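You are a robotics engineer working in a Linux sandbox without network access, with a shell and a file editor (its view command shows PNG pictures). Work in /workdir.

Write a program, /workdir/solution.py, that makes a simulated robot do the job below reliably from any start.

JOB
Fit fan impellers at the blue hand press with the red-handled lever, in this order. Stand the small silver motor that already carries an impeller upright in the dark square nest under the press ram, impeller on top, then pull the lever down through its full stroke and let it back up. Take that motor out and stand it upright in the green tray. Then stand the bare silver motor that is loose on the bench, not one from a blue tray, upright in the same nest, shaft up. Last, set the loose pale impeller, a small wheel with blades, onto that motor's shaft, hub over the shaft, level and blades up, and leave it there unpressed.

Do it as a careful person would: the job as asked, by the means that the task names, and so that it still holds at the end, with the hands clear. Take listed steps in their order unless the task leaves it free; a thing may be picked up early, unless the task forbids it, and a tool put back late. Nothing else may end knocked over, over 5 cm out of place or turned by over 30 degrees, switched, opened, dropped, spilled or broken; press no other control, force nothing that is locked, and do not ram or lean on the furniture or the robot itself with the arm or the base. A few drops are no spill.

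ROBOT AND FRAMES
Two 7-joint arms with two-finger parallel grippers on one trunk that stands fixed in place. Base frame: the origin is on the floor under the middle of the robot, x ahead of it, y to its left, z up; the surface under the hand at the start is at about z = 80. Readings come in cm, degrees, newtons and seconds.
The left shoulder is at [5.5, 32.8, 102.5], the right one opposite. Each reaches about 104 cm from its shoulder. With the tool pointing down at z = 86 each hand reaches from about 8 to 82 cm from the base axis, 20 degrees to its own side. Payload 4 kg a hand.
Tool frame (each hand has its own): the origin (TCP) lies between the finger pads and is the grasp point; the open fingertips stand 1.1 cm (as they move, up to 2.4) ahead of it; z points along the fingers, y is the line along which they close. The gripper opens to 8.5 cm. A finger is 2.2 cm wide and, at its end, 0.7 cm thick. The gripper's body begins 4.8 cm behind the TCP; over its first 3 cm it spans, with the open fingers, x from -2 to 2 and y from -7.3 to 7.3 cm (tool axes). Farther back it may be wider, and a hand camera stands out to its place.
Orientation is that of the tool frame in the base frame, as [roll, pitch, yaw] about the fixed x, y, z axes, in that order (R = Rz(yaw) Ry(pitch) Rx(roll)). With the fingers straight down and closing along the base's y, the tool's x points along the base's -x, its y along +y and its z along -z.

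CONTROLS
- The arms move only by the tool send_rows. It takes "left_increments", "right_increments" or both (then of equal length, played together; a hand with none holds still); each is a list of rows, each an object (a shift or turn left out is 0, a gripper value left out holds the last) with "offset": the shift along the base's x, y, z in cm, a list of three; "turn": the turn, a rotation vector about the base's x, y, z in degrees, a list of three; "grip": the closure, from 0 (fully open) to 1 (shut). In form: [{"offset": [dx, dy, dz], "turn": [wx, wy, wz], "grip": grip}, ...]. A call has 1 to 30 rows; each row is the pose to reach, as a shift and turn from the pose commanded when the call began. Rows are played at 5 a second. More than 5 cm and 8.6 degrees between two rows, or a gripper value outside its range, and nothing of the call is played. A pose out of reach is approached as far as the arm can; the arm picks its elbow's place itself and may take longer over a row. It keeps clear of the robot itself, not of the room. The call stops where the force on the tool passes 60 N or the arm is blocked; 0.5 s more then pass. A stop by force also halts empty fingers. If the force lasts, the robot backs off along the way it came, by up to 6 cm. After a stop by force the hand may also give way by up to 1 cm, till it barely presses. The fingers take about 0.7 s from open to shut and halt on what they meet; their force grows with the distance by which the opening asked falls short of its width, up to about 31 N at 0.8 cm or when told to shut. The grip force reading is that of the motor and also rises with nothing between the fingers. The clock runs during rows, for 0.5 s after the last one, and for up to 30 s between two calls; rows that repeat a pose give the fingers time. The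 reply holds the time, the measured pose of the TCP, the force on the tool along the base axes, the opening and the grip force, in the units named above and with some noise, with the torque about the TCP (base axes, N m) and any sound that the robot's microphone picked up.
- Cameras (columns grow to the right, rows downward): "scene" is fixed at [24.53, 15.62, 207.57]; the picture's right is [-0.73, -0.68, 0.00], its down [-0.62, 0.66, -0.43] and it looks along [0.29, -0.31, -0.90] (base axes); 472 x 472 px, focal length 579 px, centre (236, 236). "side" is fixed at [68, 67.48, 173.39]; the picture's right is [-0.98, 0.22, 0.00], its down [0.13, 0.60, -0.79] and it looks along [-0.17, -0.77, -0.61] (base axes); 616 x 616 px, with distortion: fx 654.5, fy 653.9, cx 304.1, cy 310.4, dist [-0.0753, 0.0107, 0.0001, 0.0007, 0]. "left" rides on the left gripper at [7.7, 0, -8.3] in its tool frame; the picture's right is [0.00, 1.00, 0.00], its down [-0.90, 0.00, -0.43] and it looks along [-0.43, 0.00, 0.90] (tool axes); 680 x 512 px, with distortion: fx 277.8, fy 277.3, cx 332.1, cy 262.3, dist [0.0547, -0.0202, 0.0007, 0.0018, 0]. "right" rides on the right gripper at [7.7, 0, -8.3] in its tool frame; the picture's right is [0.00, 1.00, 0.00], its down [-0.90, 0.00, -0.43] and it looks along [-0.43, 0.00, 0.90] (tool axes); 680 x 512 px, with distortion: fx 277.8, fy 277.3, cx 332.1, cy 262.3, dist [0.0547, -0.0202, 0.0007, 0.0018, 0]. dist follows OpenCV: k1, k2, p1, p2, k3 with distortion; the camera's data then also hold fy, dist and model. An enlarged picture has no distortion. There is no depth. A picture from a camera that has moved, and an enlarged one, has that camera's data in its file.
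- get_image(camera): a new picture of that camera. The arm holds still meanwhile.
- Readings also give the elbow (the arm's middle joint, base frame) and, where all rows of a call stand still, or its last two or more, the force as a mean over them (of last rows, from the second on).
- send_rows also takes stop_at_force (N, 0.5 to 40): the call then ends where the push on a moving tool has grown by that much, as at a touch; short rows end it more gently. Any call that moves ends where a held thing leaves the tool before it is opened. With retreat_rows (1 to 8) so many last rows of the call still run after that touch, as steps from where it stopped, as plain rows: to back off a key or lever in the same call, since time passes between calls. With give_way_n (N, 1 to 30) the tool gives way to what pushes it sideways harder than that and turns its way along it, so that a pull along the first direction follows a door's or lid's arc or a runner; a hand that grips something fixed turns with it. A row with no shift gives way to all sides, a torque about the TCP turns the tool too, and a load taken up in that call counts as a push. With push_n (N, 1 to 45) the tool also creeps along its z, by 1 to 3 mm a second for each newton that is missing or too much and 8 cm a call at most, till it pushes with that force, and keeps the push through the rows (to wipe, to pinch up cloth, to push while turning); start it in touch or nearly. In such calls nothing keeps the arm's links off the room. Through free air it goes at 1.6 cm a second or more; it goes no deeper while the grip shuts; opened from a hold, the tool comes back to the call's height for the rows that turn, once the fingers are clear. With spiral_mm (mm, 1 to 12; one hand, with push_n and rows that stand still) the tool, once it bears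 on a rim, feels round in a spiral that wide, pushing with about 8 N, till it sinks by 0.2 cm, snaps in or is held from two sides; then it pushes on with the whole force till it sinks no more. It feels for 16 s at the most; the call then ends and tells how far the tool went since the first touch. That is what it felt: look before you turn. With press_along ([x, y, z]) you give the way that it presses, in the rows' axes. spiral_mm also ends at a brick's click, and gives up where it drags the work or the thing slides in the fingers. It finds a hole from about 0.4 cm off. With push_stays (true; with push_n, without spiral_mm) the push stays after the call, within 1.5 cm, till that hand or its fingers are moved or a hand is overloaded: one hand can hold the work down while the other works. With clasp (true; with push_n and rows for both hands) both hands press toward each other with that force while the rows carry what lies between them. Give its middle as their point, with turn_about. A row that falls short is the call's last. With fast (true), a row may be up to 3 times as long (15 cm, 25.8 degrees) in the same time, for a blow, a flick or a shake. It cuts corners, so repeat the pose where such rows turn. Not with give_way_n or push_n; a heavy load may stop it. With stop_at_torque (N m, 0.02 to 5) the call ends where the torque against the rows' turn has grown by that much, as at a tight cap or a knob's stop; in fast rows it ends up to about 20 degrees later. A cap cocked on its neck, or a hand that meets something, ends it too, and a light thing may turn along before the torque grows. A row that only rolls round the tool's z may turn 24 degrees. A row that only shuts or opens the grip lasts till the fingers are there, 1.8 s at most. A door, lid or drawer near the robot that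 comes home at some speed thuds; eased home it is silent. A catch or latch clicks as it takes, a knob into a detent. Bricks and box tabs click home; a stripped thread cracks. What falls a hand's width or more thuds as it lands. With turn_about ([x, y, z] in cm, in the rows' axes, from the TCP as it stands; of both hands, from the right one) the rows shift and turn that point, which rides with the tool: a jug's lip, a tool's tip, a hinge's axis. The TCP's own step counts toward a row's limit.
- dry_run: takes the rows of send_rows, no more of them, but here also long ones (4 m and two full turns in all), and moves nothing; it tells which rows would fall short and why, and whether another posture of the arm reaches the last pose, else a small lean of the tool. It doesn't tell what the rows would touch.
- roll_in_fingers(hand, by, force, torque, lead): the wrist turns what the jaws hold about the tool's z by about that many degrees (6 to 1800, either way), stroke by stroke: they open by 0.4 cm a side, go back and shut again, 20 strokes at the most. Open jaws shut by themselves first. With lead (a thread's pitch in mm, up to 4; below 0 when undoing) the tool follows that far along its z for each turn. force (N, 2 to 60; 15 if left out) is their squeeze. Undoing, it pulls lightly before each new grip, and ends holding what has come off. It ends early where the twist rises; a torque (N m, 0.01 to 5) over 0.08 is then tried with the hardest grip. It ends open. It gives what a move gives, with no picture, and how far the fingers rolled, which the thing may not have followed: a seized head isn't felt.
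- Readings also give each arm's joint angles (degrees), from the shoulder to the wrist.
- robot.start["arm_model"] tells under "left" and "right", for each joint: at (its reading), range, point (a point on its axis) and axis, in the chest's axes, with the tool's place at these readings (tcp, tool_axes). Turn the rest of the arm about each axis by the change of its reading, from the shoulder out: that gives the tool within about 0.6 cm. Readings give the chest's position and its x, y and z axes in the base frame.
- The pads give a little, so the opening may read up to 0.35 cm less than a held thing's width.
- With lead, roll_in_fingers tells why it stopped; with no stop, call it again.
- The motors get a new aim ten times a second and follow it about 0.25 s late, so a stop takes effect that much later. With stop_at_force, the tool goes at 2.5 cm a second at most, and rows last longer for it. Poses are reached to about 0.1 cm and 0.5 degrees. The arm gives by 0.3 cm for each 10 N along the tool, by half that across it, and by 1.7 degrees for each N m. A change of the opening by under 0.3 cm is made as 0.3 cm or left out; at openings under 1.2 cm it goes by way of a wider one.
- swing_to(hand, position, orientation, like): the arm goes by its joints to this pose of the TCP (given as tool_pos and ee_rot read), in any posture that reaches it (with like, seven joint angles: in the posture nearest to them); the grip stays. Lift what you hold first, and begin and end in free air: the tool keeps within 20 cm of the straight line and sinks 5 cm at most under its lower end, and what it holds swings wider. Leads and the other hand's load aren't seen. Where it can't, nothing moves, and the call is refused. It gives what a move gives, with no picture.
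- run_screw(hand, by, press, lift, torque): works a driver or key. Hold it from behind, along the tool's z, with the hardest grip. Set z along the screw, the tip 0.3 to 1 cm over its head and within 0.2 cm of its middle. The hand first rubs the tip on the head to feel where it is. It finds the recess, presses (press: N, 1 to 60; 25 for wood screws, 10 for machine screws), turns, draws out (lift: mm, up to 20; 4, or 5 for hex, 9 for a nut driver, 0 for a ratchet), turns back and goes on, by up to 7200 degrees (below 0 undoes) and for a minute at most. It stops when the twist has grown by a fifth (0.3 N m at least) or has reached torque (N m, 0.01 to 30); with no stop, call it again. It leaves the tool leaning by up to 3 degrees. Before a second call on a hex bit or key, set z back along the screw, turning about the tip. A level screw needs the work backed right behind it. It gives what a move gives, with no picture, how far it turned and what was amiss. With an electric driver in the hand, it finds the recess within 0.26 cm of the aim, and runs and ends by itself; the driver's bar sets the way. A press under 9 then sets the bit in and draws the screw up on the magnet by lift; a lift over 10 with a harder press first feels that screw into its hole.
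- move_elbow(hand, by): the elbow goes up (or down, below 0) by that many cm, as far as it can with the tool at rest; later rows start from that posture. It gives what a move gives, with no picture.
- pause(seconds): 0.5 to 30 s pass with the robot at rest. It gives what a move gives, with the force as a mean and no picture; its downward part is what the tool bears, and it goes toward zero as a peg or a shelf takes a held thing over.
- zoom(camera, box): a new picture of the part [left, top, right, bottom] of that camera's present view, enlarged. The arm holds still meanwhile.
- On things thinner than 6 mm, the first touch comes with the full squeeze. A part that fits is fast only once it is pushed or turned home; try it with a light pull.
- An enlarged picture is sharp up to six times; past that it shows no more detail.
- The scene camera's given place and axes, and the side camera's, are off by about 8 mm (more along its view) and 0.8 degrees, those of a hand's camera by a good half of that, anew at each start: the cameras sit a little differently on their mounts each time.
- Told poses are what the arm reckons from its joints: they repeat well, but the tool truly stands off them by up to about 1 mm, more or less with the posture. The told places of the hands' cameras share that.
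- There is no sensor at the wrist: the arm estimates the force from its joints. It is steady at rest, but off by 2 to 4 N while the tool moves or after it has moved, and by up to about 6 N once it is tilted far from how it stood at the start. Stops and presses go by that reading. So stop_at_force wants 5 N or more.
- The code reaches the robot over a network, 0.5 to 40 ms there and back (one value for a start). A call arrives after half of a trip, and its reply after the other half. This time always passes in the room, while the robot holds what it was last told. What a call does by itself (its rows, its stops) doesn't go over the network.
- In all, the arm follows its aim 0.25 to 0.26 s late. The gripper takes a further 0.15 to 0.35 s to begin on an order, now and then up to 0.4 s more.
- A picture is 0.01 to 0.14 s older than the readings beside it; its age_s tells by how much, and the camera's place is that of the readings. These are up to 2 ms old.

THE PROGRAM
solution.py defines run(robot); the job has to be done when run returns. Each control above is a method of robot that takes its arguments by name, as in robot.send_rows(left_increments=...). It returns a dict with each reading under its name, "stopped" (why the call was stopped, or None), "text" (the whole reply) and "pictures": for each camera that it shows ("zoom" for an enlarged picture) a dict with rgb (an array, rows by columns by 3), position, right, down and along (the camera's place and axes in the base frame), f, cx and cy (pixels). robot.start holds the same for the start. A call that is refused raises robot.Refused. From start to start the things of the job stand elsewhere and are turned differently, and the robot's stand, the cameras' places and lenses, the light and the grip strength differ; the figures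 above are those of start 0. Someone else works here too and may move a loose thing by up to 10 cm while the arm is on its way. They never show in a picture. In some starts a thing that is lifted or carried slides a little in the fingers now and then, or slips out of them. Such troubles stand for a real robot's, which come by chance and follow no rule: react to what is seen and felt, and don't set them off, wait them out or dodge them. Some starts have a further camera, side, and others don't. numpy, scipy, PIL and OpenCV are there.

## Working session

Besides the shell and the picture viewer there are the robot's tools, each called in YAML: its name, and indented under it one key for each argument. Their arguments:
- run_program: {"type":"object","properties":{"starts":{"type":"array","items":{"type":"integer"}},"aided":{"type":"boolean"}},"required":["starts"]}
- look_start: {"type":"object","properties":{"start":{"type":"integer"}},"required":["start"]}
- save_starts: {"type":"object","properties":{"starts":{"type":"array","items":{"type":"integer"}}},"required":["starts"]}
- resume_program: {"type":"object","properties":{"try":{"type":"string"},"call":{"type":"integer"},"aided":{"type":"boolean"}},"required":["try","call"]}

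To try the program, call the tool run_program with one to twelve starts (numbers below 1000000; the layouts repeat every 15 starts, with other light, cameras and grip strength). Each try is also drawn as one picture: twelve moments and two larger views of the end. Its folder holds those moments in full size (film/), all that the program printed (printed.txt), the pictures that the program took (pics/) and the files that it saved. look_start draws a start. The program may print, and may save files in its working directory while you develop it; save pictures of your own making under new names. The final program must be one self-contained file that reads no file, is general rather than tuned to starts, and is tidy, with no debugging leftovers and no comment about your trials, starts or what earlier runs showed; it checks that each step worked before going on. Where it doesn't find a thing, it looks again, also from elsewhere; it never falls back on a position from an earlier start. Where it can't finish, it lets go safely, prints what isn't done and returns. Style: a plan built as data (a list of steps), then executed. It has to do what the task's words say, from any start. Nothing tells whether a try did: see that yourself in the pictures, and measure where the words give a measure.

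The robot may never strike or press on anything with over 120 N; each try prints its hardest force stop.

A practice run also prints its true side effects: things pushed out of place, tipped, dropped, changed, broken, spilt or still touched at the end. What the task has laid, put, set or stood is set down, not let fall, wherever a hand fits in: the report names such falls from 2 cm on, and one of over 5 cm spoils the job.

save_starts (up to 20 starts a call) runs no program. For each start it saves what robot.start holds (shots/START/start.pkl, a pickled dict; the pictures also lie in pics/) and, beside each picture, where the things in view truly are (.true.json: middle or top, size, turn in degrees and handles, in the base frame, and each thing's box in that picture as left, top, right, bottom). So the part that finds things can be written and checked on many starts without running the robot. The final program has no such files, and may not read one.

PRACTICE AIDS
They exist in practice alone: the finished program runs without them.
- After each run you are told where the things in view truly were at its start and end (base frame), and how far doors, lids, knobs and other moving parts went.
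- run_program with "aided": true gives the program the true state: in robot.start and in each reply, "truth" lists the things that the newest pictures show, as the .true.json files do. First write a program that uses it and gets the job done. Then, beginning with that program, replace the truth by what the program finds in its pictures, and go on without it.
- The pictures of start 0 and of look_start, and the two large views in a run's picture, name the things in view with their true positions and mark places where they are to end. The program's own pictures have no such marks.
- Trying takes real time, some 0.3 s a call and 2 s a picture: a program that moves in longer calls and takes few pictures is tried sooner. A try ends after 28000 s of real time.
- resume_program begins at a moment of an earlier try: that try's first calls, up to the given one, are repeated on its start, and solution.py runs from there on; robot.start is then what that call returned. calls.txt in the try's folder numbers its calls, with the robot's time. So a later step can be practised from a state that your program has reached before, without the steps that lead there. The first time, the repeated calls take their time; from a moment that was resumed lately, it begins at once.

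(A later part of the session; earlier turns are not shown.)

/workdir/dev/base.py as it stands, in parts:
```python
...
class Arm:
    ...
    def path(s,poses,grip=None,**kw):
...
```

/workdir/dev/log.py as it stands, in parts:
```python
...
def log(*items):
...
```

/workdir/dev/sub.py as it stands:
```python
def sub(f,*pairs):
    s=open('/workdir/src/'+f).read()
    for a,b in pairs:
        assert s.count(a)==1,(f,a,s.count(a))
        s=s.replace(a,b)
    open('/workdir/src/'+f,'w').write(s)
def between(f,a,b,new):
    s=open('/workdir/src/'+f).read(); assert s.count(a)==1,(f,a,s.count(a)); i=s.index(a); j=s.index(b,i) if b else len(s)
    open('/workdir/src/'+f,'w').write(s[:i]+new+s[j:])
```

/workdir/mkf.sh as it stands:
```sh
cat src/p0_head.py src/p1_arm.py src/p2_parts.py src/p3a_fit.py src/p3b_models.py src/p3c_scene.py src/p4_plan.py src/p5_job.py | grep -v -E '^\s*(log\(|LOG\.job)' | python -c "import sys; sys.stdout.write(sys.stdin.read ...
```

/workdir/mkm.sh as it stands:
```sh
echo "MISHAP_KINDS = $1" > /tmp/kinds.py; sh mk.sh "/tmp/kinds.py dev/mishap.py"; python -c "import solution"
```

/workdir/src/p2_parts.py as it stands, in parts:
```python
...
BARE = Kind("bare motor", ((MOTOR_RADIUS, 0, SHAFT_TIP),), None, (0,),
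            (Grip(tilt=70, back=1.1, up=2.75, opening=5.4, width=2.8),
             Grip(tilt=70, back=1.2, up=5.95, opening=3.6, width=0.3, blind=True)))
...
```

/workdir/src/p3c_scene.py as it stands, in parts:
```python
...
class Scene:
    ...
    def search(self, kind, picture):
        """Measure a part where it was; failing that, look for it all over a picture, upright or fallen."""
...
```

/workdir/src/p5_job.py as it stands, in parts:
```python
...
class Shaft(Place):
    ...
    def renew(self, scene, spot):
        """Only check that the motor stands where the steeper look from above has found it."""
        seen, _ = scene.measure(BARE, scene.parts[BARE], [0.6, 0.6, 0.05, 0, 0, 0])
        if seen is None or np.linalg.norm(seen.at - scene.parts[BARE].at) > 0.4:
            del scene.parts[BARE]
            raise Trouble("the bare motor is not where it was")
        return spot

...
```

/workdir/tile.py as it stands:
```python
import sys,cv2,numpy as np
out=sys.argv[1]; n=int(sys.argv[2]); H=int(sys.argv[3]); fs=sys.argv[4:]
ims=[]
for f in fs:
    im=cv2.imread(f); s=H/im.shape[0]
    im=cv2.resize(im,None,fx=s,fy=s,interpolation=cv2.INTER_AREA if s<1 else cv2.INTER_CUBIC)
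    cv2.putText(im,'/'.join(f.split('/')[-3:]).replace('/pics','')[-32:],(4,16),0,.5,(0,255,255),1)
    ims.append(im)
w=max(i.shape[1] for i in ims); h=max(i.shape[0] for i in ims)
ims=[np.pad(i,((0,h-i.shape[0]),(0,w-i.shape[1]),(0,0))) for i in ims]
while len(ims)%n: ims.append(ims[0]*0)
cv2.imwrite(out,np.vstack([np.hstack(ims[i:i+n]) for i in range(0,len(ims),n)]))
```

run_program:
  starts: [136,137,138,139,140]

```text
start 136: the program ran to its end; ended at 584 s after 300 calls; force stops 0; side effects: none; picture: runs/039_start136/film.png
truly, at the start (base frame, cm): motor with loose impeller middle [65.6, 19.3, 82.6], turned 137.0 degrees; arbor press nest top [68.0, 8.0, 83.8], turned -90.0 degrees; arbor press lever middle [74.5, 2.0, 116.3], turned to -0.0 degrees (shut 0.0, open 100.0); passed tray top [37.9, -22.1, 80.4], turned 90.0 degrees; untested small motor middle [51.5, 6.1, 82.6], turned 90.0 degrees; unchecked impeller middle [39.9, -3.9, 80.8], turned -77.0 degrees; passed tray middle [37.9, -22.1, 81.5], turned 90.0 degrees; motor reject tray middle [40.0, -48.1, 82.5], turned 0.0 degrees; motor tester ram middle [70.0, -25.0, 103.9], slid to 0.0 (shut 0.0, open 8.5); arbor press ram middle [68.0, 8.0, 106.5], slid to -0.0 (shut 0.0, open 6.0); motor tester power switch middle [67.5, -37.7, 84.8], turned to 0.0 degrees (shut 0.0, open 70.0); impeller middle [65.6, 19.3, 85.5], slid to 0.0 (shut 0.0, open 0.5); motor tester start button middle [68.1, -43.0, 84.5], slid to -0.0 (shut 0.0, open 0.4)
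truly, at the end (base frame, cm): motor with loose impeller middle [41.4, -29.2, 83.0], turned 156.0 degrees; arbor press nest top [68.0, 8.0, 83.8], turned -90.0 degrees; arbor press lever middle [74.5, 2.0, 116.3], turned to -0.0 degrees (shut 0.0, open 100.0); passed tray top [37.9, -22.1, 80.4], turned 90.0 degrees; untested small motor middle [67.9, 8.1, 86.4], turned 145.0 degrees; unchecked impeller middle [72.2, 10.0, 84.7], turned -53.0 degrees; arbor press ram middle [68.0, 8.0, 106.5], slid to 0.0 (shut 0.0, open 6.0); motor tester ram middle [70.0, -25.0, 103.9], slid to 0.0 (shut 0.0, open 8.5); to check tray middle [38.0, -73.1, 81.5], turned -90.0 degrees; passed tray middle [37.9, -22.1, 81.5], turned 90.0 degrees; motor bench tools drawer middle [42.0, -18.0, 69.0], slid to 0.0 (shut 0.0, open 35.2); motor reject tray middle [40.0, -48.1, 82.5], turned 0.0 degrees; impeller middle [41.4, -29.2, 85.4], slid to 0.5 (shut 0.0, open 0.5)
truly, parts that move: arbor press lever turns from 0 (shut) to 100 (open) degrees: -0 at the start, -0 to 100 on the way, -0 at the end; motor tester ram slides from 0 (shut) to 85 (open) mm: 0 at the start, 0 to 0 on the way, 0 at the end; arbor press ram slides from 0 (shut) to 60 (open) mm: -0 at the start, -0 to 60 on the way, 0 at the end; motor tester power switch turns from 0 (shut) to 70 (open) degrees: 0 at the start, 0 to 0 on the way, 0 at the end; impeller slides from 0 (shut) to 5 (open) mm: 0 at the start, 0 to 5 on the way, 5 at the end; motor tester start button slides from 0 (shut) to 4 (open) mm: -0 at the start, -0 to -0 on the way, -0 at the end; impeller balancer power switch turns from 0 (shut) to 70 (open) degrees: 0 at the start, 0 to 0 on the way, 0 at the end; motor bench tools drawer slides from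 0 (shut) to 352 (open) mm: 0 at the start, 0 to 0 on the way, 0 at the end
Trouble while trying to set the loose impeller on that shaft: the impeller does not sit right.
Trouble while trying to set the loose impeller on that shaft: no free way to take the fallen impeller and set it down.
Trouble while trying to set the loose impeller on that shaft: no free way to take the fallen impeller and set it down.
Trouble while trying to set the loose impeller on that shaft: no free way to take the fallen impeller and set it down.
Trouble while trying to set the loose impeller on that shaft: no free way to take the fallen impeller and set it down.
Trouble while trying to set the loose impeller on that shaft: no free way to take the fallen impeller and set it down.
Trouble while trying to set the loose impeller on that shaft: no free way to take the fallen impeller and set it down.
Trouble while trying to set the loose impeller on that shaft: no free way to take the fallen impeller and set it down.
Not done: set the loose impeller on that shaft; take the hand away.

start 137: the program ran to its end; ended at 1786 s after 837 calls; force stops 0; side effects: impeller new tipped; impeller new on the floor; picture: runs/039_start137/film.png
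truly, at the start (base frame, cm): motor with loose impeller middle [56.8, 9.9, 82.6], turned 165.0 degrees; arbor press nest top [68.0, 3.0, 83.8], turned -90.0 degrees; arbor press lever middle [74.5, -3.0, 116.3], turned to -0.0 degrees (shut 0.0, open 100.0); passed tray top [50.0, -42.3, 80.4], turned -102.0 degrees; untested small motor middle [64.5, -7.0, 82.6], turned 7.0 degrees; unchecked impeller middle [50.0, -22.0, 80.8], turned -64.0 degrees; motor tester ram middle [70.0, -30.0, 103.9], slid to 0.0 (shut 0.0, open 8.5); passed tray middle [50.0, -42.3, 81.5], turned -102.0 degrees; impeller middle [56.8, 9.9, 85.5], slid to 0.0 (shut 0.0, open 0.5); motor tester power switch middle [67.5, -42.7, 84.8], turned to 0.0 degrees (shut 0.0, open 70.0); arbor press ram middle [68.0, 3.0, 106.5], slid to -0.0 (shut 0.0, open 6.0); motor tester start button middle [68.1, -48.0, 84.5], slid to -0.0 (shut 0.0, open 0.4)
truly, at the end (base frame, cm): motor with loose impeller middle [51.0, -48.2, 83.0], turned 129.0 degrees; arbor press nest top [68.0, 3.0, 83.8], turned -90.0 degrees; arbor press lever middle [74.5, -3.0, 116.3], turned to -0.0 degrees (shut 0.0, open 100.0); passed tray top [50.0, -42.3, 80.4], turned -102.0 degrees; untested small motor middle [68.1, 3.1, 86.4], turned 17.0 degrees; unchecked impeller middle [33.2, 21.7, 2.6], turned 19.0 degrees; motor reject tray middle [40.0, -68.7, 82.5], turned 0.0 degrees
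truly, parts that move: arbor press lever turns from 0 (shut) to 100 (open) degrees: -0 at the start, -0 to 100 on the way, -0 at the end; motor tester ram slides from 0 (shut) to 85 (open) mm: 0 at the start, 0 to 0 on the way, 0 at the end; impeller slides from 0 (shut) to 5 (open) mm: 0 at the start, 0 to 5 on the way, 5 at the end; motor tester power switch turns from 0 (shut) to 70 (open) degrees: 0 at the start, 0 to 0 on the way, 0 at the end; arbor press ram slides from 0 (shut) to 60 (open) mm: -0 at the start, -0 to 60 on the way, 0 at the end; motor tester start button slides from 0 (shut) to 4 (open) mm: -0 at the start, -0 to -0 on the way, -0 at the end; impeller balancer power switch turns from 0 (shut) to 70 (open) degrees: 0 at the start, 0 to 0 on the way, 0 at the end; motor bench tools drawer slides from 0 (shut) to 352 (open) mm: 0 at the start, 0 to 0 on the way, 0 at the end
Trouble while trying to set the loose impeller on that shaft: the impeller does not sit right.
Trouble while trying to set the loose impeller on that shaft: the impeller is not to be seen.
Trouble while trying to set the loose impeller on that shaft: the impeller is not to be seen.
Trouble while trying to set the loose impeller on that shaft: the impeller is not to be seen.
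Trouble while trying to set the loose impeller on that shaft: the impeller is not to be seen.
Trouble while trying to set the loose impeller on that shaft: the impeller is not to be seen.
Trouble while trying to set the loose impeller on that shaft: the impeller is not to be seen.
Trouble while trying to set the loose impeller on that shaft: the impeller is not to be seen.
Not done: set the loose impeller on that shaft; take the hand away.

start 138: the program ran to its end; ended at 415 s after 252 calls; force stops 0; side effects: none; picture: runs/039_start138/film.png
truly, at the start (base frame, cm): motor with loose impeller middle [51.6, 8.8, 82.6], turned -58.0 degrees; arbor press nest top [68.0, 8.0, 83.8], turned -90.0 degrees; arbor press lever middle [74.5, 2.0, 116.3], turned to -0.0 degrees (shut 0.0, open 100.0); passed tray top [39.9, -24.6, 80.4], turned -136.0 degrees; untested small motor middle [44.6, 20.5, 82.6], turned 142.0 degrees; unchecked impeller middle [45.3, -3.3, 80.8], turned 5.0 degrees; passed tray middle [39.9, -24.6, 81.5], turned -136.0 degrees; motor tester ram middle [70.0, -25.0, 103.9], slid to 0.0 (shut 0.0, open 8.5); motor reject tray middle [40.0, -51.1, 82.5], turned 0.0 degrees; impeller middle [51.6, 8.8, 85.5], slid to 0.0 (shut 0.0, open 0.5); arbor press ram middle [68.0, 8.0, 106.5], slid to -0.0 (shut 0.0, open 6.0); motor tester power switch middle [67.5, -37.7, 84.8], turned to 0.0 degrees (shut 0.0, open 70.0); motor tester start button middle [68.1, -43.0, 84.5], slid to -0.0 (shut 0.0, open 0.4)
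truly, at the end (base frame, cm): motor with loose impeller middle [38.2, -30.9, 83.0], turned -160.0 degrees; arbor press nest top [68.0, 8.0, 83.8], turned -90.0 degrees; arbor press lever middle [74.5, 2.0, 116.3], turned to -0.0 degrees (shut 0.0, open 100.0); passed tray top [39.9, -24.6, 80.4], turned -136.0 degrees; untested small motor middle [68.0, 8.2, 86.4], turned 87.0 degrees; unchecked impeller middle [68.0, 8.2, 89.9], turned -63.0 degrees; arbor press ram middle [68.0, 8.0, 106.5], slid to 0.0 (shut 0.0, open 6.0); motor tester ram middle [70.0, -25.0, 103.9], slid to 0.0 (shut 0.0, open 8.5); motor bench tools drawer middle [42.0, -18.0, 69.0], slid to 0.0 (shut 0.0, open 35.2); passed tray middle [39.9, -24.6, 81.5], turned -136.0 degrees; motor reject tray middle [40.0, -51.1, 82.5], turned 0.0 degrees; to check tray middle [38.0, -76.1, 81.5], turned -90.0 degrees; impeller middle [38.2, -30.9, 85.4], slid to 0.5 (shut 0.0, open 0.5)
truly, parts that move: arbor press lever turns from 0 (shut) to 100 (open) degrees: -0 at the start, -0 to 100 on the way, -0 at the end; motor tester ram slides from 0 (shut) to 85 (open) mm: 0 at the start, 0 to 0 on the way, 0 at the end; impeller slides from 0 (shut) to 5 (open) mm: 0 at the start, 0 to 5 on the way, 5 at the end; arbor press ram slides from 0 (shut) to 60 (open) mm: -0 at the start, -0 to 60 on the way, 0 at the end; motor tester power switch turns from 0 (shut) to 70 (open) degrees: 0 at the start, 0 to 0 on the way, 0 at the end; motor tester start button slides from 0 (shut) to 4 (open) mm: -0 at the start, -0 to -0 on the way, -0 at the end; impeller balancer power switch turns from 0 (shut) to 70 (open) degrees: 0 at the start, 0 to 0 on the way, 0 at the end; motor bench tools drawer slides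 from 0 (shut) to 352 (open) mm: 0 at the start, 0 to 0 on the way, 0 at the end
Trouble while trying to set the loose impeller on that shaft: the impeller does not sit right.
The job is done.

start 139: the program ran to its end; ended at 474 s after 302 calls; force stops 0; side effects: none; picture: runs/039_start139/film.png
truly, at the start (base frame, cm): motor with loose impeller middle [59.3, 27.4, 82.6], turned 174.0 degrees; arbor press nest top [68.0, 8.0, 83.8], turned -90.0 degrees; arbor press lever middle [74.5, 2.0, 116.3], turned to -0.0 degrees (shut 0.0, open 100.0); passed tray top [35.1, -25.1, 80.4], turned 153.0 degrees; untested small motor middle [43.4, -8.0, 82.6], turned -25.0 degrees; unchecked impeller middle [50.0, -0.7, 80.8], turned 171.0 degrees; passed tray middle [35.1, -25.1, 81.5], turned 153.0 degrees; motor reject tray middle [40.0, -47.8, 82.5], turned 0.0 degrees; motor tester ram middle [70.0, -25.0, 103.9], slid to 0.0 (shut 0.0, open 8.5); impeller middle [59.3, 27.4, 85.5], slid to 0.0 (shut 0.0, open 0.5); arbor press ram middle [68.0, 8.0, 106.5], slid to -0.0 (shut 0.0, open 6.0); motor tester power switch middle [67.5, -37.7, 84.8], turned to 0.0 degrees (shut 0.0, open 70.0); motor tester start button middle [68.1, -43.0, 84.5], slid to -0.0 (shut 0.0, open 0.4)
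truly, at the end (base frame, cm): motor with loose impeller middle [41.0, -32.0, 83.0], turned 157.0 degrees; arbor press nest top [68.0, 8.0, 83.8], turned -90.0 degrees; arbor press lever middle [74.5, 2.0, 116.3], turned to -0.0 degrees (shut 0.0, open 100.0); passed tray top [35.1, -25.1, 80.4], turned 153.0 degrees; untested small motor middle [67.9, 8.0, 86.4], turned 160.0 degrees; unchecked impeller middle [68.1, 8.0, 89.9], turned 148.0 degrees; arbor press ram middle [68.0, 8.0, 106.5], slid to 0.0 (shut 0.0, open 6.0); motor tester ram middle [70.0, -25.0, 103.9], slid to 0.0 (shut 0.0, open 8.5); motor bench tools drawer middle [42.0, -18.0, 69.0], slid to 0.0 (shut 0.0, open 35.2); passed tray middle [35.1, -25.1, 81.5], turned 153.0 degrees; to check tray middle [38.0, -72.8, 81.5], turned -90.0 degrees; motor reject tray middle [40.0, -47.8, 82.5], turned 0.0 degrees; impeller middle [41.0, -32.0, 85.4], slid to 0.5 (shut 0.0, open 0.5)
truly, parts that move: arbor press lever turns from 0 (shut) to 100 (open) degrees: -0 at the start, -0 to 100 on the way, -0 at the end; motor tester ram slides from 0 (shut) to 85 (open) mm: 0 at the start, 0 to 0 on the way, 0 at the end; impeller slides from 0 (shut) to 5 (open) mm: 0 at the start, 0 to 5 on the way, 5 at the end; arbor press ram slides from 0 (shut) to 60 (open) mm: -0 at the start, -0 to 60 on the way, 0 at the end; motor tester power switch turns from 0 (shut) to 70 (open) degrees: 0 at the start, 0 to 0 on the way, 0 at the end; motor tester start button slides from 0 (shut) to 4 (open) mm: -0 at the start, -0 to -0 on the way, -0 at the end; impeller balancer power switch turns from 0 (shut) to 70 (open) degrees: 0 at the start, 0 to 0 on the way, 0 at the end; motor bench tools drawer slides from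 0 (shut) to 352 (open) mm: 0 at the start, 0 to 0 on the way, 0 at the end
Trouble while trying to stand the bare motor in the nest: the bare motor has left the fingers.
Trouble while trying to stand the bare motor in the nest: the fingers did not close on the fallen bare motor.
The job is done.

start 140: the program ran to its end; ended at 273 s after 193 calls; force stops 0; side effects: none; picture: runs/039_start140/film.png
truly, at the start (base frame, cm): motor with loose impeller middle [60.0, 19.8, 82.6], turned -91.0 degrees; arbor press nest top [73.0, 13.0, 83.8], turned -90.0 degrees; arbor press lever middle [79.5, 7.0, 116.3], turned to -0.0 degrees (shut 0.0, open 100.0); passed tray top [36.9, -6.4, 80.4], turned 83.0 degrees; untested small motor middle [40.8, 12.5, 82.6], turned 114.0 degrees; unchecked impeller middle [54.9, -0.2, 80.8], turned 118.0 degrees; motor reject tray middle [45.0, -44.3, 82.5], turned 0.0 degrees; impeller middle [60.0, 19.8, 85.5], slid to 0.0 (shut 0.0, open 0.5); motor tester ram middle [75.0, -20.0, 103.9], slid to 0.0 (shut 0.0, open 8.5); arbor press ram middle [73.0, 13.0, 106.5], slid to -0.0 (shut 0.0, open 6.0); passed tray middle [36.9, -6.4, 81.5], turned 83.0 degrees
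truly, at the end (base frame, cm): motor with loose impeller middle [34.1, -11.7, 83.0], turned 147.0 degrees; arbor press nest top [73.0, 13.0, 83.8], turned -90.0 degrees; arbor press lever middle [79.5, 7.0, 116.3], turned to -0.0 degrees (shut 0.0, open 100.0); passed tray top [36.9, -6.4, 80.4], turned 83.0 degrees; untested small motor middle [73.0, 13.0, 86.4], turned 173.0 degrees; unchecked impeller middle [77.9, 8.0, 83.8], turned -119.0 degrees; arbor press ram middle [73.0, 13.0, 106.5], slid to 0.0 (shut 0.0, open 6.0); motor tester ram middle [75.0, -20.0, 103.9], slid to 0.0 (shut 0.0, open 8.5); passed tray middle [36.9, -6.4, 81.5], turned 83.0 degrees; motor bench tools drawer middle [47.0, -13.0, 69.0], slid to 0.0 (shut 0.0, open 35.2); impeller middle [34.1, -11.7, 85.4], slid to 0.5 (shut 0.0, open 0.5); to check tray middle [43.0, -69.3, 81.5], turned -90.0 degrees
truly, parts that move: arbor press lever turns from 0 (shut) to 100 (open) degrees: -0 at the start, -0 to 100 on the way, -0 at the end; impeller slides from 0 (shut) to 5 (open) mm: 0 at the start, 0 to 5 on the way, 5 at the end; motor tester ram slides from 0 (shut) to 85 (open) mm: 0 at the start, 0 to 0 on the way, 0 at the end; arbor press ram slides from 0 (shut) to 60 (open) mm: -0 at the start, -0 to 60 on the way, 0 at the end; impeller balancer power switch turns from 0 (shut) to 70 (open) degrees: 0 at the start, 0 to 0 on the way, 0 at the end; motor bench tools drawer slides from 0 (shut) to 352 (open) mm: 0 at the start, 0 to 0 on the way, 0 at the end; motor tester power switch turns from 0 (shut) to 70 (open) degrees: 0 at the start, 0 to 0 on the way, 0 at the end; motor tester start button slides from 0 (shut) to 4 (open) mm: -0 at the start, -0 to -0 on the way, -0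 at the end
Trouble while trying to set the loose impeller on that shaft: the impeller does not sit right.
Trouble while trying to set the loose impeller on that shaft: no free way to take the impeller and set it down.
Trouble while trying to set the loose impeller on that shaft: no free way to take the impeller and set it down.
Trouble while trying to set the loose impeller on that shaft: no free way to take the impeller and set it down.
Trouble while trying to set the loose impeller on that shaft: no free way to take the impeller and set it down.
Trouble while trying to set the loose impeller on that shaft: no free way to take the impeller and set it down.
Trouble while trying to set the loose impeller on that shaft: no free way to take the impeller and set it down.
Trouble while trying to set the loose impeller on that shaft: no free way to take the impeller and set it down.
Not done: set the loose impeller on that shaft; take the hand away.
```

```bash
cd /workdir && for s in 136 137 138 139 140; do echo == $s; awk '/DONE stand the bare/{f=1} f' runs/039_start$s/log.txt | grep -v candidate | head -22 | cut -c1-130; done
```

```text
== 136
193 DONE stand the bare motor in the nest
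194 bare motor 0.63 [67.96 8.12 83.81] -6.55 0.48
194 DONE measure where its shaft stands
194 MISHAP miss [0.20 -0.11 0.00]
202 impeller 0.69 [39.98 -3.84 80.06] 24.50 0.07
202    snapped impeller [39.98 -3.83 80.10]
202 tray check 0.45 0.12 80
208 TAKEN impeller 66 2.05 5.12
216 bare motor 0.54 [67.93 8.14 83.85] -6.55 0.00
217 impeller 0.72 [60.23 8.62 85.67] 138.63 0.37
222 impeller 0.73 [68.11 7.98 89.66] 138.61 0.53
222   off [-0.04 -0.03 0.45]
225   touch [-0.04 -0.06 -0.07] [1.40 0.80 1.40]
228   touch [0.03 -0.04 -0.07] [1.40 0.20 1.00]
231   touch [0.01 0.02 -0.07] [0.70 0.50 0.50]
231 LETGO
237 no fit impeller [68.15 8.01 89.20]
239 fallen impeller 0.79 [72.13 10.04 84.82] -0.02 68.75
250 fallen impeller 0.26 [82.89 -18.68 80.29] -15.69 -80.90
253 fallen impeller 0.35 [87.99 -21.41 81.98] -68.08 -77.33
256 fallen impeller 0.36 [77.93 30.73 82.21] 80.67 -0.17
259 fallen impeller 0.81 [72.11 10.05 84.83] 0.21 68.71
== 137
226 DONE stand the bare motor in the nest
227 bare motor 0.63 [68.01 3.00 83.84] -11.53 0.44
227 DONE measure where its shaft stands
227 MISHAP miss [-0.08 0.24 0.00]
234 impeller 0.69 [49.96 -22.10 80.14] 70.46 0.19
234    snapped impeller [49.96 -22.10 80.13]
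234 tray check 0.48 0.06 46
240 TAKEN impeller 66 2.05 5.16
246 bare motor 0.53 [67.99 2.98 83.85] -11.53 0.00
247 impeller 0.69 [59.88 4.32 85.73] 88.48 0.31
252 impeller 0.71 [67.92 3.23 89.82] 88.43 0.43
252   off [0.00 -0.01 0.59]
254   touch [0.05 -0.01 0.02] [0.50 2.90 4.80]
258   touch [-0.04 -0.00 0.02] [-0.10 2.80 2.70]
261   touch [-0.02 0.04 0.01] [0.70 2.90 3.50]
264   touch [-0.04 0.01 0.03] [-0.70 2.40 5.30]
268   touch [0.07 -0.04 0.01] [-1.30 1.60 3.70]
271   touch [-0.00 0.04 -0.01] [0.30 3.20 3.20]
271 LETGO
273 >> heard: thud, thud
277 no fit impeller [67.92 3.24 89.23]
279 fallen impeller 0.34 [83.12 -24.40 80.08] -56.98 -81.87
== 138
194 DONE stand the bare motor in the nest
195 bare motor 0.66 [68.01 8.16 83.84] -6.56 0.45
195 DONE measure where its shaft stands
195 MISHAP miss [-0.18 0.13 0.00]
202 impeller 0.70 [45.46 -3.27 80.05] 41.23 0.32
202    snapped impeller [45.45 -3.25 80.14]
202 tray check 0.46 0.06 76
208 TAKEN impeller 66 2.05 5.11
215 bare motor 0.55 [67.99 8.14 83.84] -6.56 0.00
216 impeller 0.73 [59.81 8.28 85.59] 116.22 0.48
221 impeller 0.75 [67.83 8.28 89.81] 116.19 0.31
221   off [0.01 0.00 0.56]
224   touch [0.04 -0.05 -0.02] [-0.90 -0.10 2.10]
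227   touch [-0.06 0.01 0.01] [0.30 0.20 1.90]
230   touch [0.09 -0.05 0.00] [2.30 -1.20 3.90]
234   touch [-0.04 0.04 0.01] [1.70 0.60 1.90]
237   touch [-0.01 0.02 0.00] [-0.10 -0.60 2.40]
237 LETGO
244 no fit impeller [67.82 8.28 89.24]
245 fallen impeller 0.23 [81.29 -26.24 80.47] -82.50 -85.24
248 fallen impeller 0.34 [80.02 31.40 79.90] -104.40 -87.05
251 fallen impeller 0.37 [78.06 30.02 82.67] 74.73 8.93
== 139
436 DONE stand the bare motor in the nest
437 bare motor 0.56 [67.88 7.99 83.77] 27.47 0.36
437 DONE measure where its shaft stands
437 MISHAP miss [0.20 -0.03 0.00]
444 impeller 0.61 [49.95 -0.73 80.10] 11.03 0.14
444    snapped impeller [49.95 -0.74 80.11]
450 TAKEN impeller 66 2.05 5.11
454 bare motor 0.54 [67.81 7.97 83.84] 27.47 0.00
455 impeller 0.65 [60.16 6.89 85.73] -11.33 0.78
460 impeller 0.67 [68.06 7.95 89.69] -11.83 0.97
460   off [-0.00 -0.02 0.48]
462   touch [0.01 -0.05 0.01] [0.70 1.70 2.00]
466   touch [-0.02 0.00 0.02] [1.40 2.30 2.10]
466 LETGO
472 impeller 0.68 [68.02 7.97 89.17] 20.87 0.07
472    snapped impeller [67.99 7.97 89.21]
472 DONE set the loose impeller on that shaft
474 DONE take the hand away
== 140
192 DONE stand the bare motor in the nest
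193 bare motor 0.60 [72.96 13.06 83.76] -18.55 0.53
193 DONE measure where its shaft stands
193 MISHAP miss [0.31 -0.03 0.00]
201 impeller 0.66 [54.91 -0.17 80.08] 23.67 0.29
201    snapped impeller [54.91 -0.18 80.06]
201 tray check 0.45 0.10 39
207 TAKEN impeller 66 2.05 5.15
215 bare motor 0.55 [72.92 13.06 83.81] -18.55 0.00
216 impeller 0.66 [65.22 13.13 85.61] 118.62 0.46
221 impeller 0.66 [73.26 13.05 89.74] 118.60 0.50
221   off [-0.00 0.02 0.58]
224   touch [0.01 -0.02 0.03] [-2.90 3.10 1.30]
224 LETGO
230 no fit impeller [73.26 13.03 89.16]
231 impeller 0.68 [77.87 8.06 83.07] 15.54 0.03
231    snapped impeller [77.87 8.06 83.06]
231 TROUBLE Trouble('the impeller does not sit right') [65.57 12.98 93.21 -0.31] 65.80 6.81 ['move:1646', '_put_and_knock:1915', '
238 bare motor 0.61 [72.94 13.08 83.76] -14.44 0.56
238 TROUBLE NoWay('no free way to take the impeller and set it down') [71.60 13.05 93.35 0.21] 69.60 5.41 ['move:1648', '_put_and_
244 bare motor 0.60 [72.96 13.06 83.75] -15.45 0.53
244 TROUBLE NoWay('no free way to take the impeller and set it down') [71.60 13.07 93.40 0.06] 70.30 5.41 ['move:1648', '_put_and_
```

```bash
cd /workdir && ls runs/039_start139 | head -20; ls runs/039_start139/pics | wc -l; cat dev/pics.py; ls dev; cat summ.py | head -40
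```

```text
calls.txt
film
film.png
log.txt
pics
printed.txt
shots.pkl
solution.py
troubles.pkl
170
"""pics.py run t0 t1 [ncols H]: tile the pictures taken between those robot times"""
import sys,glob,os,subprocess
run,t0,t1=sys.argv[1],float(sys.argv[2]),float(sys.argv[3])
calls=[l.split() for l in open(f'/workdir/runs/{run}/calls.txt') if l.split()[-1] in('zoom','get_image')]
fs=[f for f in sorted(glob.glob(f'/workdir/runs/{run}/pics/*.png'),key=lambda f:int(os.path.basename(f).split('_')[0])) if not os.path.basename(f).startswith('000')]
sel=[(c[0],c[1],f) for c,f in zip(calls,fs) if t0<=float(c[1])<=t1]
print([(a,b,os.path.basename(f)) for a,b,f in sel])
subprocess.run(['python','/workdir/tile.py','/workdir/v/t.png',*(sys.argv[4:] or ['3','380']),*[s[2] for s in sel]])
aided_run.py
aided_scene.py
base.py
coverage.py
drops.pkl
drops.py
e1.py
e2.py
e3.py
e4.py
e5.py
e6.py
e7.py
e8.py
fallen_all.py
fallen_eval.py
flip_eval.py
held.py
k1.py
k2.py
log.py
mishap.py
mounts.pkl
odd.py
odd_dbg.py
pics.py
room_dbg.py
rows.pkl
shape.py
shots.py
show.sh
slides.py
sub.py
sv.py
t_arm.py
t_lever.py
t_plan.py
tray_eval.py
traygrip.py
trouble.py
u.py
unused.py
vl.py
w1.py
w2.py
w3.py
w4.py
w5.py
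w6.py
w7.py
w8.py
w9.py
x1.py
y1.py
y2.py
y3.py
y4.py
y5.py
y6.py
import json,glob,pickle,sys
import numpy as np
def truth(s):
    T={}
    for f in glob.glob(f'shots/{s}/pics/*.true.json'):
        for t in json.load(open(f))['things']:
            k=t['name']+('_top' if 'top' in t else '')
            T[k]=t
    return T
if __name__=='__main__':
  for s in range(15):
    T=truth(s); d=pickle.load(open(f'shots/{s}/start.pkl','rb'))
    print('---',s,list(d['pictures']),d['left_tool_pos'],d['right_tool_pos'],d['chest position'])
    for k in sorted(T):
        t=T[k]
        if 'tester' in k and 'ram' not in k: continue
        print('  ',k,{a:b for a,b in t.items() if a not in('name','box','moves')})
```

```bash
cd /workdir && cat > dev/shaft_stats.py <<'EOF'
import glob,re,numpy as np
rows=[]
vec=lambda l: np.array(re.search(r'\[([-\d. ]+)\]',l)[1].split(),float)
for f in sorted(glob.glob('runs/0[23]*_start*/log.txt')):
    L=open(f).read().split('\n')
    if any('MISHAP miss' in l for l in L): continue
    top=low=None; touch=None
    for i,l in enumerate(L):
        if 'snapped bare motor' in l: top=vec(l); low=None
        elif re.search(r'^\d+ bare motor [\d.]+ \[',l) and l.endswith(' 0.00') and top is not None and any('TAKEN impeller' in k for k in L[max(0,i-3):i]): low=vec(l)
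        elif 'touch' in l: touch=vec(l)
        elif 'snapped impeller' in l and low is not None and vec(l)[2]>88:
            rows.append((f[5:-8],*(low-top)[:2],*(vec(l)-top)[:2],*touch[:2])); low=None
R=np.array([r[1:] for r in rows]); print(len(R))
np.set_printoptions(precision=3,suppress=True)
print('mean',R.mean(0),'\nstd',R.std(0))
for n,k in (('low-top',0),('wheel after-top',2),('touch',4)):
    d=np.hypot(R[:,k],R[:,k+1]); print(n,np.percentile(d,[50,90,97,100]),[rows[i][0] for i in np.argsort(-d)[:3]])
EOF
python dev/shaft_stats.py
```

```text
75
mean [-0.023  0.006 -0.013  0.013  0.001 -0.003] 
std [0.03  0.022 0.033 0.029 0.018 0.019]
low-top [0.04  0.064 0.08  0.106] ['038_start129', '038_start126', '030_start95']
wheel after-top [0.04  0.075 0.088 0.102] ['027_start64', '035_start111', '029_start84']
touch [0.022 0.032 0.055 0.082] ['038_start133', '035_start110', '033_start80']
```

```bash
cd /workdir && cat > /tmp/e4.py <<'EOF'
import sys; sys.path.insert(0,'dev')
from sub import *
sub('p5_job.py',
('''        """Only check that the motor stands where the steeper look from above has found it."""
''', '''        """Check that this look agrees with the steeper one from above: the hub has to bear on the shaft's thin tip."""
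'''),
('''np.linalg.norm(seen.at - scene.parts[BARE].at) > 0.4:''', '''np.linalg.norm((seen.at - scene.parts[BARE].at)[:2]) > 0.15:'''))
EOF
python /tmp/e4.py; awk '/DONE stand that motor/{f=1} /DONE stand the bare/{f=0} f' runs/039_start139/log.txt | grep -v candidate | cut -c1-150; python dev/pics.py 039_start139 186 215 4 330
```

```text
162 DONE stand that motor in the green tray
168 bare motor 0.69 [43.39 -8.01 79.98] 3.00 0.11
168    snapped bare motor [43.38 -7.95 80.11]
168 tray check 0.34 0.12 77
174 TAKEN bare motor 70 2.75 2.66
180 TROUBLE Trouble('the bare motor has left the fingers') [67.02 8.47 89.90 -25.13] 70.30 0.33 ['move:1646', '_put_and_knock:1915', 'put:1624', 'set_
180 LETGO
186 fallen bare motor 0.83 [68.69 8.89 85.00] 0.45 2.90
190 fallen bare motor 0.42 [82.88 -17.18 81.60] 127.50 -4.21
191 fallen bare motor 0.50 [96.00 -10.80 81.61] -30.00 0.00
191    snapped fallen bare motor [68.69 8.89 83.60]
198 fallen bare motor 0.85 [68.50 9.02 85.43] -0.01 0.07
198    snapped fallen bare motor [68.45 9.12 84.41]
200 draw back
207 fallen bare motor 0.76 [68.49 9.58 87.04] -2.07 -10.45
212 fallen bare motor 0.61 [67.80 7.73 86.46] -178.21 -5.75
212    snapped fallen bare motor [68.49 9.58 85.20]
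220 fallen bare motor 0.77 [68.47 9.55 87.00] -1.28 -11.98
225 fallen bare motor 0.64 [67.84 7.60 86.11] -177.55 -6.13
225    snapped fallen bare motor [68.47 9.55 85.16]
233 TAKEN fallen bare motor 66 2.18 3.81
233 TROUBLE Trouble('the fingers did not close on the fallen bare motor') [68.22 10.31 87.27 -91.27] 66.10 3.81 ['move:1648', '_put_and_knock:1915', '
233 LETGO
239 fallen bare motor 0.82 [68.96 7.17 85.14] 2.67 3.59
243 fallen bare motor 0.50 [68.20 -19.65 81.61] -90.00 0.00
245 fallen bare motor 0.42 [73.78 -32.24 81.63] -43.55 0.44
245    snapped fallen bare motor [68.96 7.17 83.74]
255 fallen bare motor 0.69 [68.89 7.23 85.14] 0.30 2.88
258 fallen bare motor 0.69 [68.89 7.23 85.11] 0.20 3.01
262 fallen bare motor 0.50 [76.25 -17.65 81.61] -130.00 0.00
262    snapped fallen bare motor [68.89 7.23 83.74]
268 TAKEN fallen bare motor 66 2.77 2.74
273   off [0.02 -0.01 1.99]
279   touch [0.00 0.03 -0.20] [0.20 2.70 1.20]
279 LETGO
286 fallen bare motor 0.74 [53.73 13.07 81.41] 19.28 2.47
288 fallen bare motor 0.54 [71.33 31.43 79.98] 5.25 -5.13
290 fallen bare motor 0.74 [53.72 13.06 81.47] 19.13 2.60
291 fallen bare motor 0.51 [91.77 1.87 81.27] -101.51 6.44
291    snapped fallen bare motor [53.71 13.06 80.11]
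301 fallen bare motor 0.81 [53.78 13.13 81.51] 20.16 1.88
303 fallen bare motor 0.56 [55.65 -69.26 81.73] -2.16 -1.16
304 fallen bare motor 0.78 [53.76 13.15 81.62] 20.05 1.55
306 fallen bare motor 0.56 [54.42 -67.37 81.31] -176.12 -1.31
306    snapped fallen bare motor [53.78 13.13 80.11]
306 tray check 0.46 0.22 53
312 TAKEN fallen bare motor 66 2.11 5.33
316   off [0.05 -0.09 2.06]
321   touch [0.01 0.01 -0.00] [-0.40 2.10 4.00]
321 LETGO
327 fallen bare motor 0.79 [50.66 22.06 81.65] 40.93 3.27
329 fallen bare motor 0.78 [50.67 22.05 81.61] 41.27 3.64
331 fallen bare motor 0.54 [55.54 -66.55 81.74] 0.58 7.26
332 fallen bare motor 0.53 [82.72 14.50 81.13] 163.49 41.03
332    snapped fallen bare motor [50.68 22.03 80.11]
356 fallen bare motor 0.83 [50.65 21.87 81.20] 39.55 -2.20
358 fallen bare motor 0.82 [50.66 21.88 81.22] 39.38 -3.19
360 fallen bare motor 0.46 [48.79 -40.62 81.57] -2.68 -0.07
360    snapped fallen bare motor [50.84 22.04 80.11]
366 TAKEN fallen bare motor -26 2.85 2.63
374 bare motor 0.63 [44.78 13.20 81.13] 51.23 4.38
376 bare motor 0.63 [44.73 13.04 80.72] 51.19 0.30
376   off [0.05 0.01 0.61]
379   touch [-0.04 0.12 -0.13] [1.70 2.20 1.20]
379 LETGO
387 bare motor 0.65 [44.66 13.10 79.98] 52.63 0.04
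387    snapped bare motor [44.62 13.06 80.11]
412 bare motor 0.66 [44.65 13.11 79.98] 54.88 0.09
412    snapped bare motor [44.62 13.07 80.11]
417 TAKEN bare motor 70 2.75 2.63
423 bare motor 0.60 [67.92 7.86 86.21] 33.64 0.76
425 bare motor 0.60 [67.90 8.03 84.39] 32.28 0.82
425   off [-0.00 0.07 0.48]
428   touch [0.03 0.04 -0.18] [0.20 2.20 2.10]
428 LETGO
436 bare motor 0.56 [67.89 7.98 83.76] 26.15 0.35
436    snapped bare motor [67.86 7.99 83.91]
[('113', '189.8', '138_zoom.png'), ('115', '191.4', '140_zoom.png'), ('119', '197.2', '144_left.png'), ('121', '198.2', '146_zoom.png'), ('126', '206.2', '152_left.png'), ('128', '207.3', '154_zoom.png'), ('130', '212.1', '157_zoom.png')]
```

View /workdir/v/t.png

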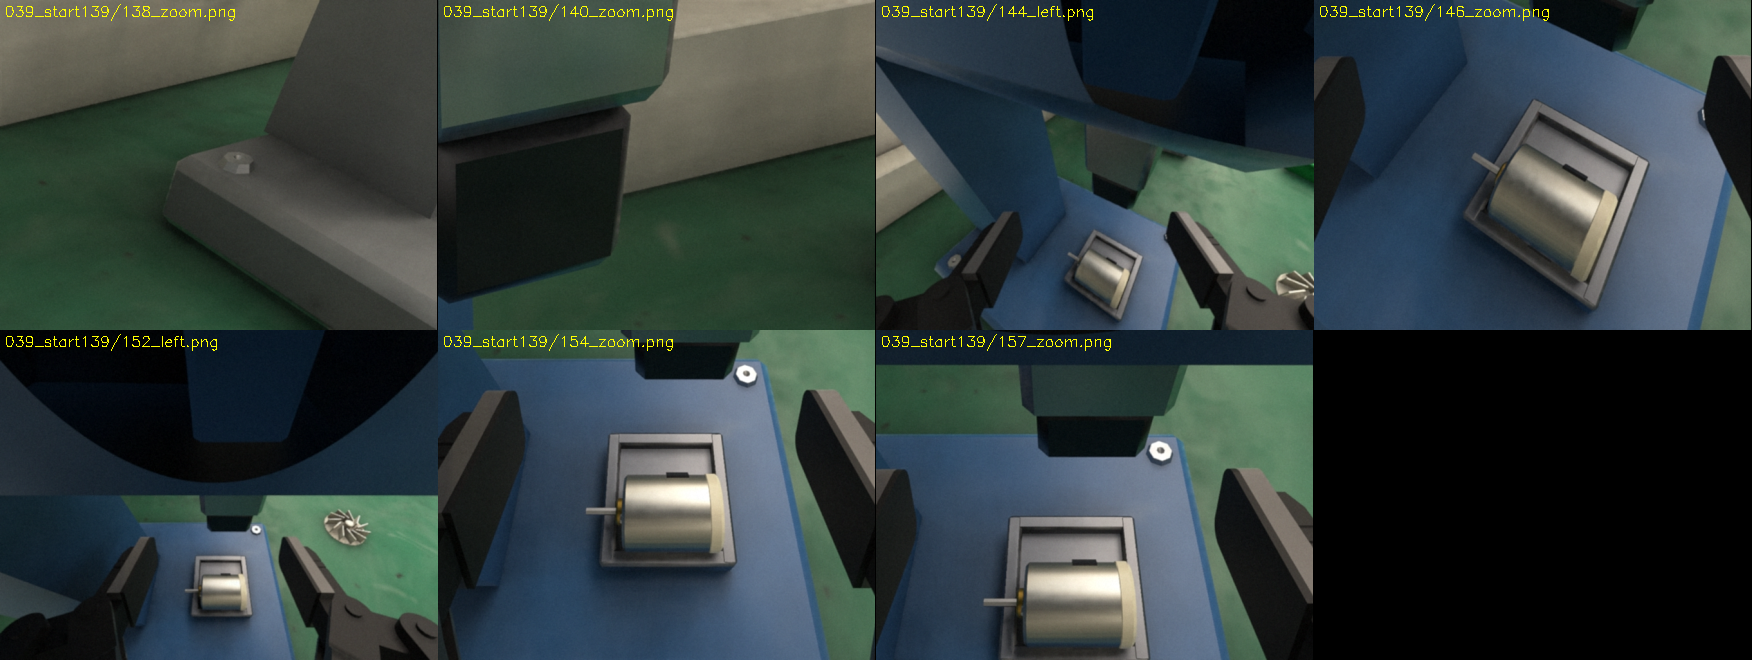

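```bash
cd /workdir && grep -n "> 0.15" src/p5_job.py && sh mkm.sh '{"miss": (0.2, 0.32)}' && python -m py_compile solution.py && echo ok
```

```text
83:        if seen is None or np.linalg.norm((seen.at - scene.parts[BARE].at)[:2]) > 0.15:
ok
```

run_program:
  starts: [136,137,140]

```text
start 136: the program ran to its end; ended at 301 s after 201 calls; force stops 0; side effects: none; picture: runs/040_start136/film.png
truly, at the start (base frame, cm): motor with loose impeller middle [65.6, 19.3, 82.6], turned 137.0 degrees; arbor press nest top [68.0, 8.0, 83.8], turned -90.0 degrees; arbor press lever middle [74.5, 2.0, 116.3], turned to -0.0 degrees (shut 0.0, open 100.0); passed tray top [37.9, -22.1, 80.4], turned 90.0 degrees; untested small motor middle [51.5, 6.1, 82.6], turned 90.0 degrees; unchecked impeller middle [39.9, -3.9, 80.8], turned -77.0 degrees; passed tray middle [37.9, -22.1, 81.5], turned 90.0 degrees; motor reject tray middle [40.0, -48.1, 82.5], turned 0.0 degrees; motor tester ram middle [70.0, -25.0, 103.9], slid to 0.0 (shut 0.0, open 8.5); arbor press ram middle [68.0, 8.0, 106.5], slid to -0.0 (shut 0.0, open 6.0); motor tester power switch middle [67.5, -37.7, 84.8], turned to 0.0 degrees (shut 0.0, open 70.0); impeller middle [65.6, 19.3, 85.5], slid to 0.0 (shut 0.0, open 0.5); motor tester start button middle [68.1, -43.0, 84.5], slid to -0.0 (shut 0.0, open 0.4)
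truly, at the end (base frame, cm): motor with loose impeller middle [39.9, -27.8, 83.0], turned 171.0 degrees; arbor press nest top [68.0, 8.0, 83.8], turned -90.0 degrees; arbor press lever middle [74.5, 2.0, 116.3], turned to -0.0 degrees (shut 0.0, open 100.0); passed tray top [37.9, -22.1, 80.4], turned 90.0 degrees; untested small motor middle [68.0, 8.0, 86.4], turned 160.0 degrees; unchecked impeller middle [68.0, 8.1, 89.9], turned 8.0 degrees; arbor press ram middle [68.0, 8.0, 106.5], slid to 0.0 (shut 0.0, open 6.0); motor tester ram middle [70.0, -25.0, 103.9], slid to 0.0 (shut 0.0, open 8.5); passed tray middle [37.9, -22.1, 81.5], turned 90.0 degrees; motor bench tools drawer middle [42.0, -18.0, 69.0], slid to 0.0 (shut 0.0, open 35.2); impeller middle [39.9, -27.8, 85.4], slid to 0.5 (shut 0.0, open 0.5); to check tray middle [38.0, -73.1, 81.5], turned -90.0 degrees; motor reject tray middle [40.0, -48.1, 82.5], turned 0.0 degrees
truly, parts that move: arbor press lever turns from 0 (shut) to 100 (open) degrees: -0 at the start, -0 to 100 on the way, -0 at the end; motor tester ram slides from 0 (shut) to 85 (open) mm: 0 at the start, 0 to 0 on the way, 0 at the end; arbor press ram slides from 0 (shut) to 60 (open) mm: -0 at the start, -0 to 60 on the way, 0 at the end; motor tester power switch turns from 0 (shut) to 70 (open) degrees: 0 at the start, 0 to 0 on the way, 0 at the end; impeller slides from 0 (shut) to 5 (open) mm: 0 at the start, 0 to 5 on the way, 5 at the end; motor tester start button slides from 0 (shut) to 4 (open) mm: -0 at the start, -0 to -0 on the way, -0 at the end; impeller balancer power switch turns from 0 (shut) to 70 (open) degrees: 0 at the start, 0 to 0 on the way, 0 at the end; motor bench tools drawer slides from 0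 (shut) to 352 (open) mm: 0 at the start, 0 to 0 on the way, 0 at the end
Trouble while trying to set the loose impeller on that shaft: the bare motor is not where it was.
The job is done.

start 137: the program ran to its end; ended at 315 s after 205 calls; force stops 0; side effects: none; picture: runs/040_start137/film.png
truly, at the start (base frame, cm): motor with loose impeller middle [56.8, 9.9, 82.6], turned 165.0 degrees; arbor press nest top [68.0, 3.0, 83.8], turned -90.0 degrees; arbor press lever middle [74.5, -3.0, 116.3], turned to -0.0 degrees (shut 0.0, open 100.0); passed tray top [50.0, -42.3, 80.4], turned -102.0 degrees; untested small motor middle [64.5, -7.0, 82.6], turned 7.0 degrees; unchecked impeller middle [50.0, -22.0, 80.8], turned -64.0 degrees; motor tester ram middle [70.0, -30.0, 103.9], slid to 0.0 (shut 0.0, open 8.5); passed tray middle [50.0, -42.3, 81.5], turned -102.0 degrees; impeller middle [56.8, 9.9, 85.5], slid to 0.0 (shut 0.0, open 0.5); motor tester power switch middle [67.5, -42.7, 84.8], turned to 0.0 degrees (shut 0.0, open 70.0); arbor press ram middle [68.0, 3.0, 106.5], slid to -0.0 (shut 0.0, open 6.0); motor tester start button middle [68.1, -48.0, 84.5], slid to -0.0 (shut 0.0, open 0.4)
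truly, at the end (base frame, cm): motor with loose impeller middle [51.0, -48.3, 83.0], turned 129.0 degrees; arbor press nest top [68.0, 3.0, 83.8], turned -90.0 degrees; arbor press lever middle [74.5, -3.0, 116.3], turned to -0.0 degrees (shut 0.0, open 100.0); passed tray top [50.0, -42.3, 80.4], turned -102.0 degrees; untested small motor middle [68.0, 3.0, 86.4], turned 5.0 degrees; unchecked impeller middle [68.0, 3.0, 89.9], turned -57.0 degrees; arbor press ram middle [68.0, 3.0, 106.5], slid to 0.0 (shut 0.0, open 6.0); motor tester ram middle [70.0, -30.0, 103.9], slid to 0.0 (shut 0.0, open 8.5); motor bench tools drawer middle [42.0, -23.0, 69.0], slid to 0.0 (shut 0.0, open 35.2); motor reject tray middle [40.0, -68.7, 82.5], turned 0.0 degrees
truly, parts that move: arbor press lever turns from 0 (shut) to 100 (open) degrees: -0 at the start, -0 to 100 on the way, -0 at the end; motor tester ram slides from 0 (shut) to 85 (open) mm: 0 at the start, 0 to 0 on the way, 0 at the end; impeller slides from 0 (shut) to 5 (open) mm: 0 at the start, 0 to 5 on the way, 5 at the end; motor tester power switch turns from 0 (shut) to 70 (open) degrees: 0 at the start, 0 to 0 on the way, 0 at the end; arbor press ram slides from 0 (shut) to 60 (open) mm: -0 at the start, -0 to 60 on the way, 0 at the end; motor tester start button slides from 0 (shut) to 4 (open) mm: -0 at the start, -0 to -0 on the way, -0 at the end; impeller balancer power switch turns from 0 (shut) to 70 (open) degrees: 0 at the start, 0 to 0 on the way, 0 at the end; motor bench tools drawer slides from 0 (shut) to 352 (open) mm: 0 at the start, 0 to 0 on the way, 0 at the end
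Trouble while trying to stand the bare motor in the nest: the arm was stopped: stopped in row 12 (left hand): the held thing left the tool; the commanded pose is now the measured one.
Trouble while trying to set the loose impeller on that shaft: the arm was stopped: stopped in row 14 (left hand): the held thing left the tool; the commanded pose is now the measured one.
The job is done.

start 140: the program ran to its end; ended at 322 s after 213 calls; force stops 0; side effects: none; picture: runs/040_start140/film.png
truly, at the start (base frame, cm): motor with loose impeller middle [60.0, 19.8, 82.6], turned -91.0 degrees; arbor press nest top [73.0, 13.0, 83.8], turned -90.0 degrees; arbor press lever middle [79.5, 7.0, 116.3], turned to -0.0 degrees (shut 0.0, open 100.0); passed tray top [36.9, -6.4, 80.4], turned 83.0 degrees; untested small motor middle [40.8, 12.5, 82.6], turned 114.0 degrees; unchecked impeller middle [54.9, -0.2, 80.8], turned 118.0 degrees; motor reject tray middle [45.0, -44.3, 82.5], turned 0.0 degrees; impeller middle [60.0, 19.8, 85.5], slid to 0.0 (shut 0.0, open 0.5); motor tester ram middle [75.0, -20.0, 103.9], slid to 0.0 (shut 0.0, open 8.5); arbor press ram middle [73.0, 13.0, 106.5], slid to -0.0 (shut 0.0, open 6.0); passed tray middle [36.9, -6.4, 81.5], turned 83.0 degrees
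truly, at the end (base frame, cm): motor with loose impeller middle [34.1, -11.7, 83.0], turned 171.0 degrees; arbor press nest top [73.0, 13.0, 83.8], turned -90.0 degrees; arbor press lever middle [79.5, 7.0, 116.3], turned to -0.0 degrees (shut 0.0, open 100.0); passed tray top [36.9, -6.4, 80.4], turned 83.0 degrees; untested small motor middle [73.1, 13.0, 86.4], turned -172.0 degrees; unchecked impeller middle [73.0, 13.0, 89.9], turned -147.0 degrees; arbor press ram middle [73.0, 13.0, 106.5], slid to 0.0 (shut 0.0, open 6.0); passed tray middle [36.9, -6.4, 81.5], turned 83.0 degrees; motor tester ram middle [75.0, -20.0, 103.9], slid to 0.0 (shut 0.0, open 8.5); impeller middle [34.1, -11.7, 85.4], slid to 0.5 (shut 0.0, open 0.5); motor bench tools drawer middle [47.0, -13.0, 69.0], slid to 0.0 (shut 0.0, open 35.2); to check tray middle [43.0, -69.3, 81.5], turned -90.0 degrees
truly, parts that move: arbor press lever turns from 0 (shut) to 100 (open) degrees: -0 at the start, -0 to 100 on the way, -0 at the end; impeller slides from 0 (shut) to 5 (open) mm: 0 at the start, 0 to 5 on the way, 5 at the end; motor tester ram slides from 0 (shut) to 85 (open) mm: 0 at the start, 0 to 0 on the way, 0 at the end; arbor press ram slides from 0 (shut) to 60 (open) mm: -0 at the start, -0 to 60 on the way, 0 at the end; impeller balancer power switch turns from 0 (shut) to 70 (open) degrees: 0 at the start, 0 to 0 on the way, 0 at the end; motor bench tools drawer slides from 0 (shut) to 352 (open) mm: 0 at the start, 0 to 0 on the way, 0 at the end; motor tester power switch turns from 0 (shut) to 70 (open) degrees: 0 at the start, 0 to 0 on the way, 0 at the end; motor tester start button slides from 0 (shut) to 4 (open) mm: -0 at the start, -0 to -0 on the way,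 -0 at the end
Trouble while trying to set the loose impeller on that shaft: the bare motor is not where it was.
The job is done.
```

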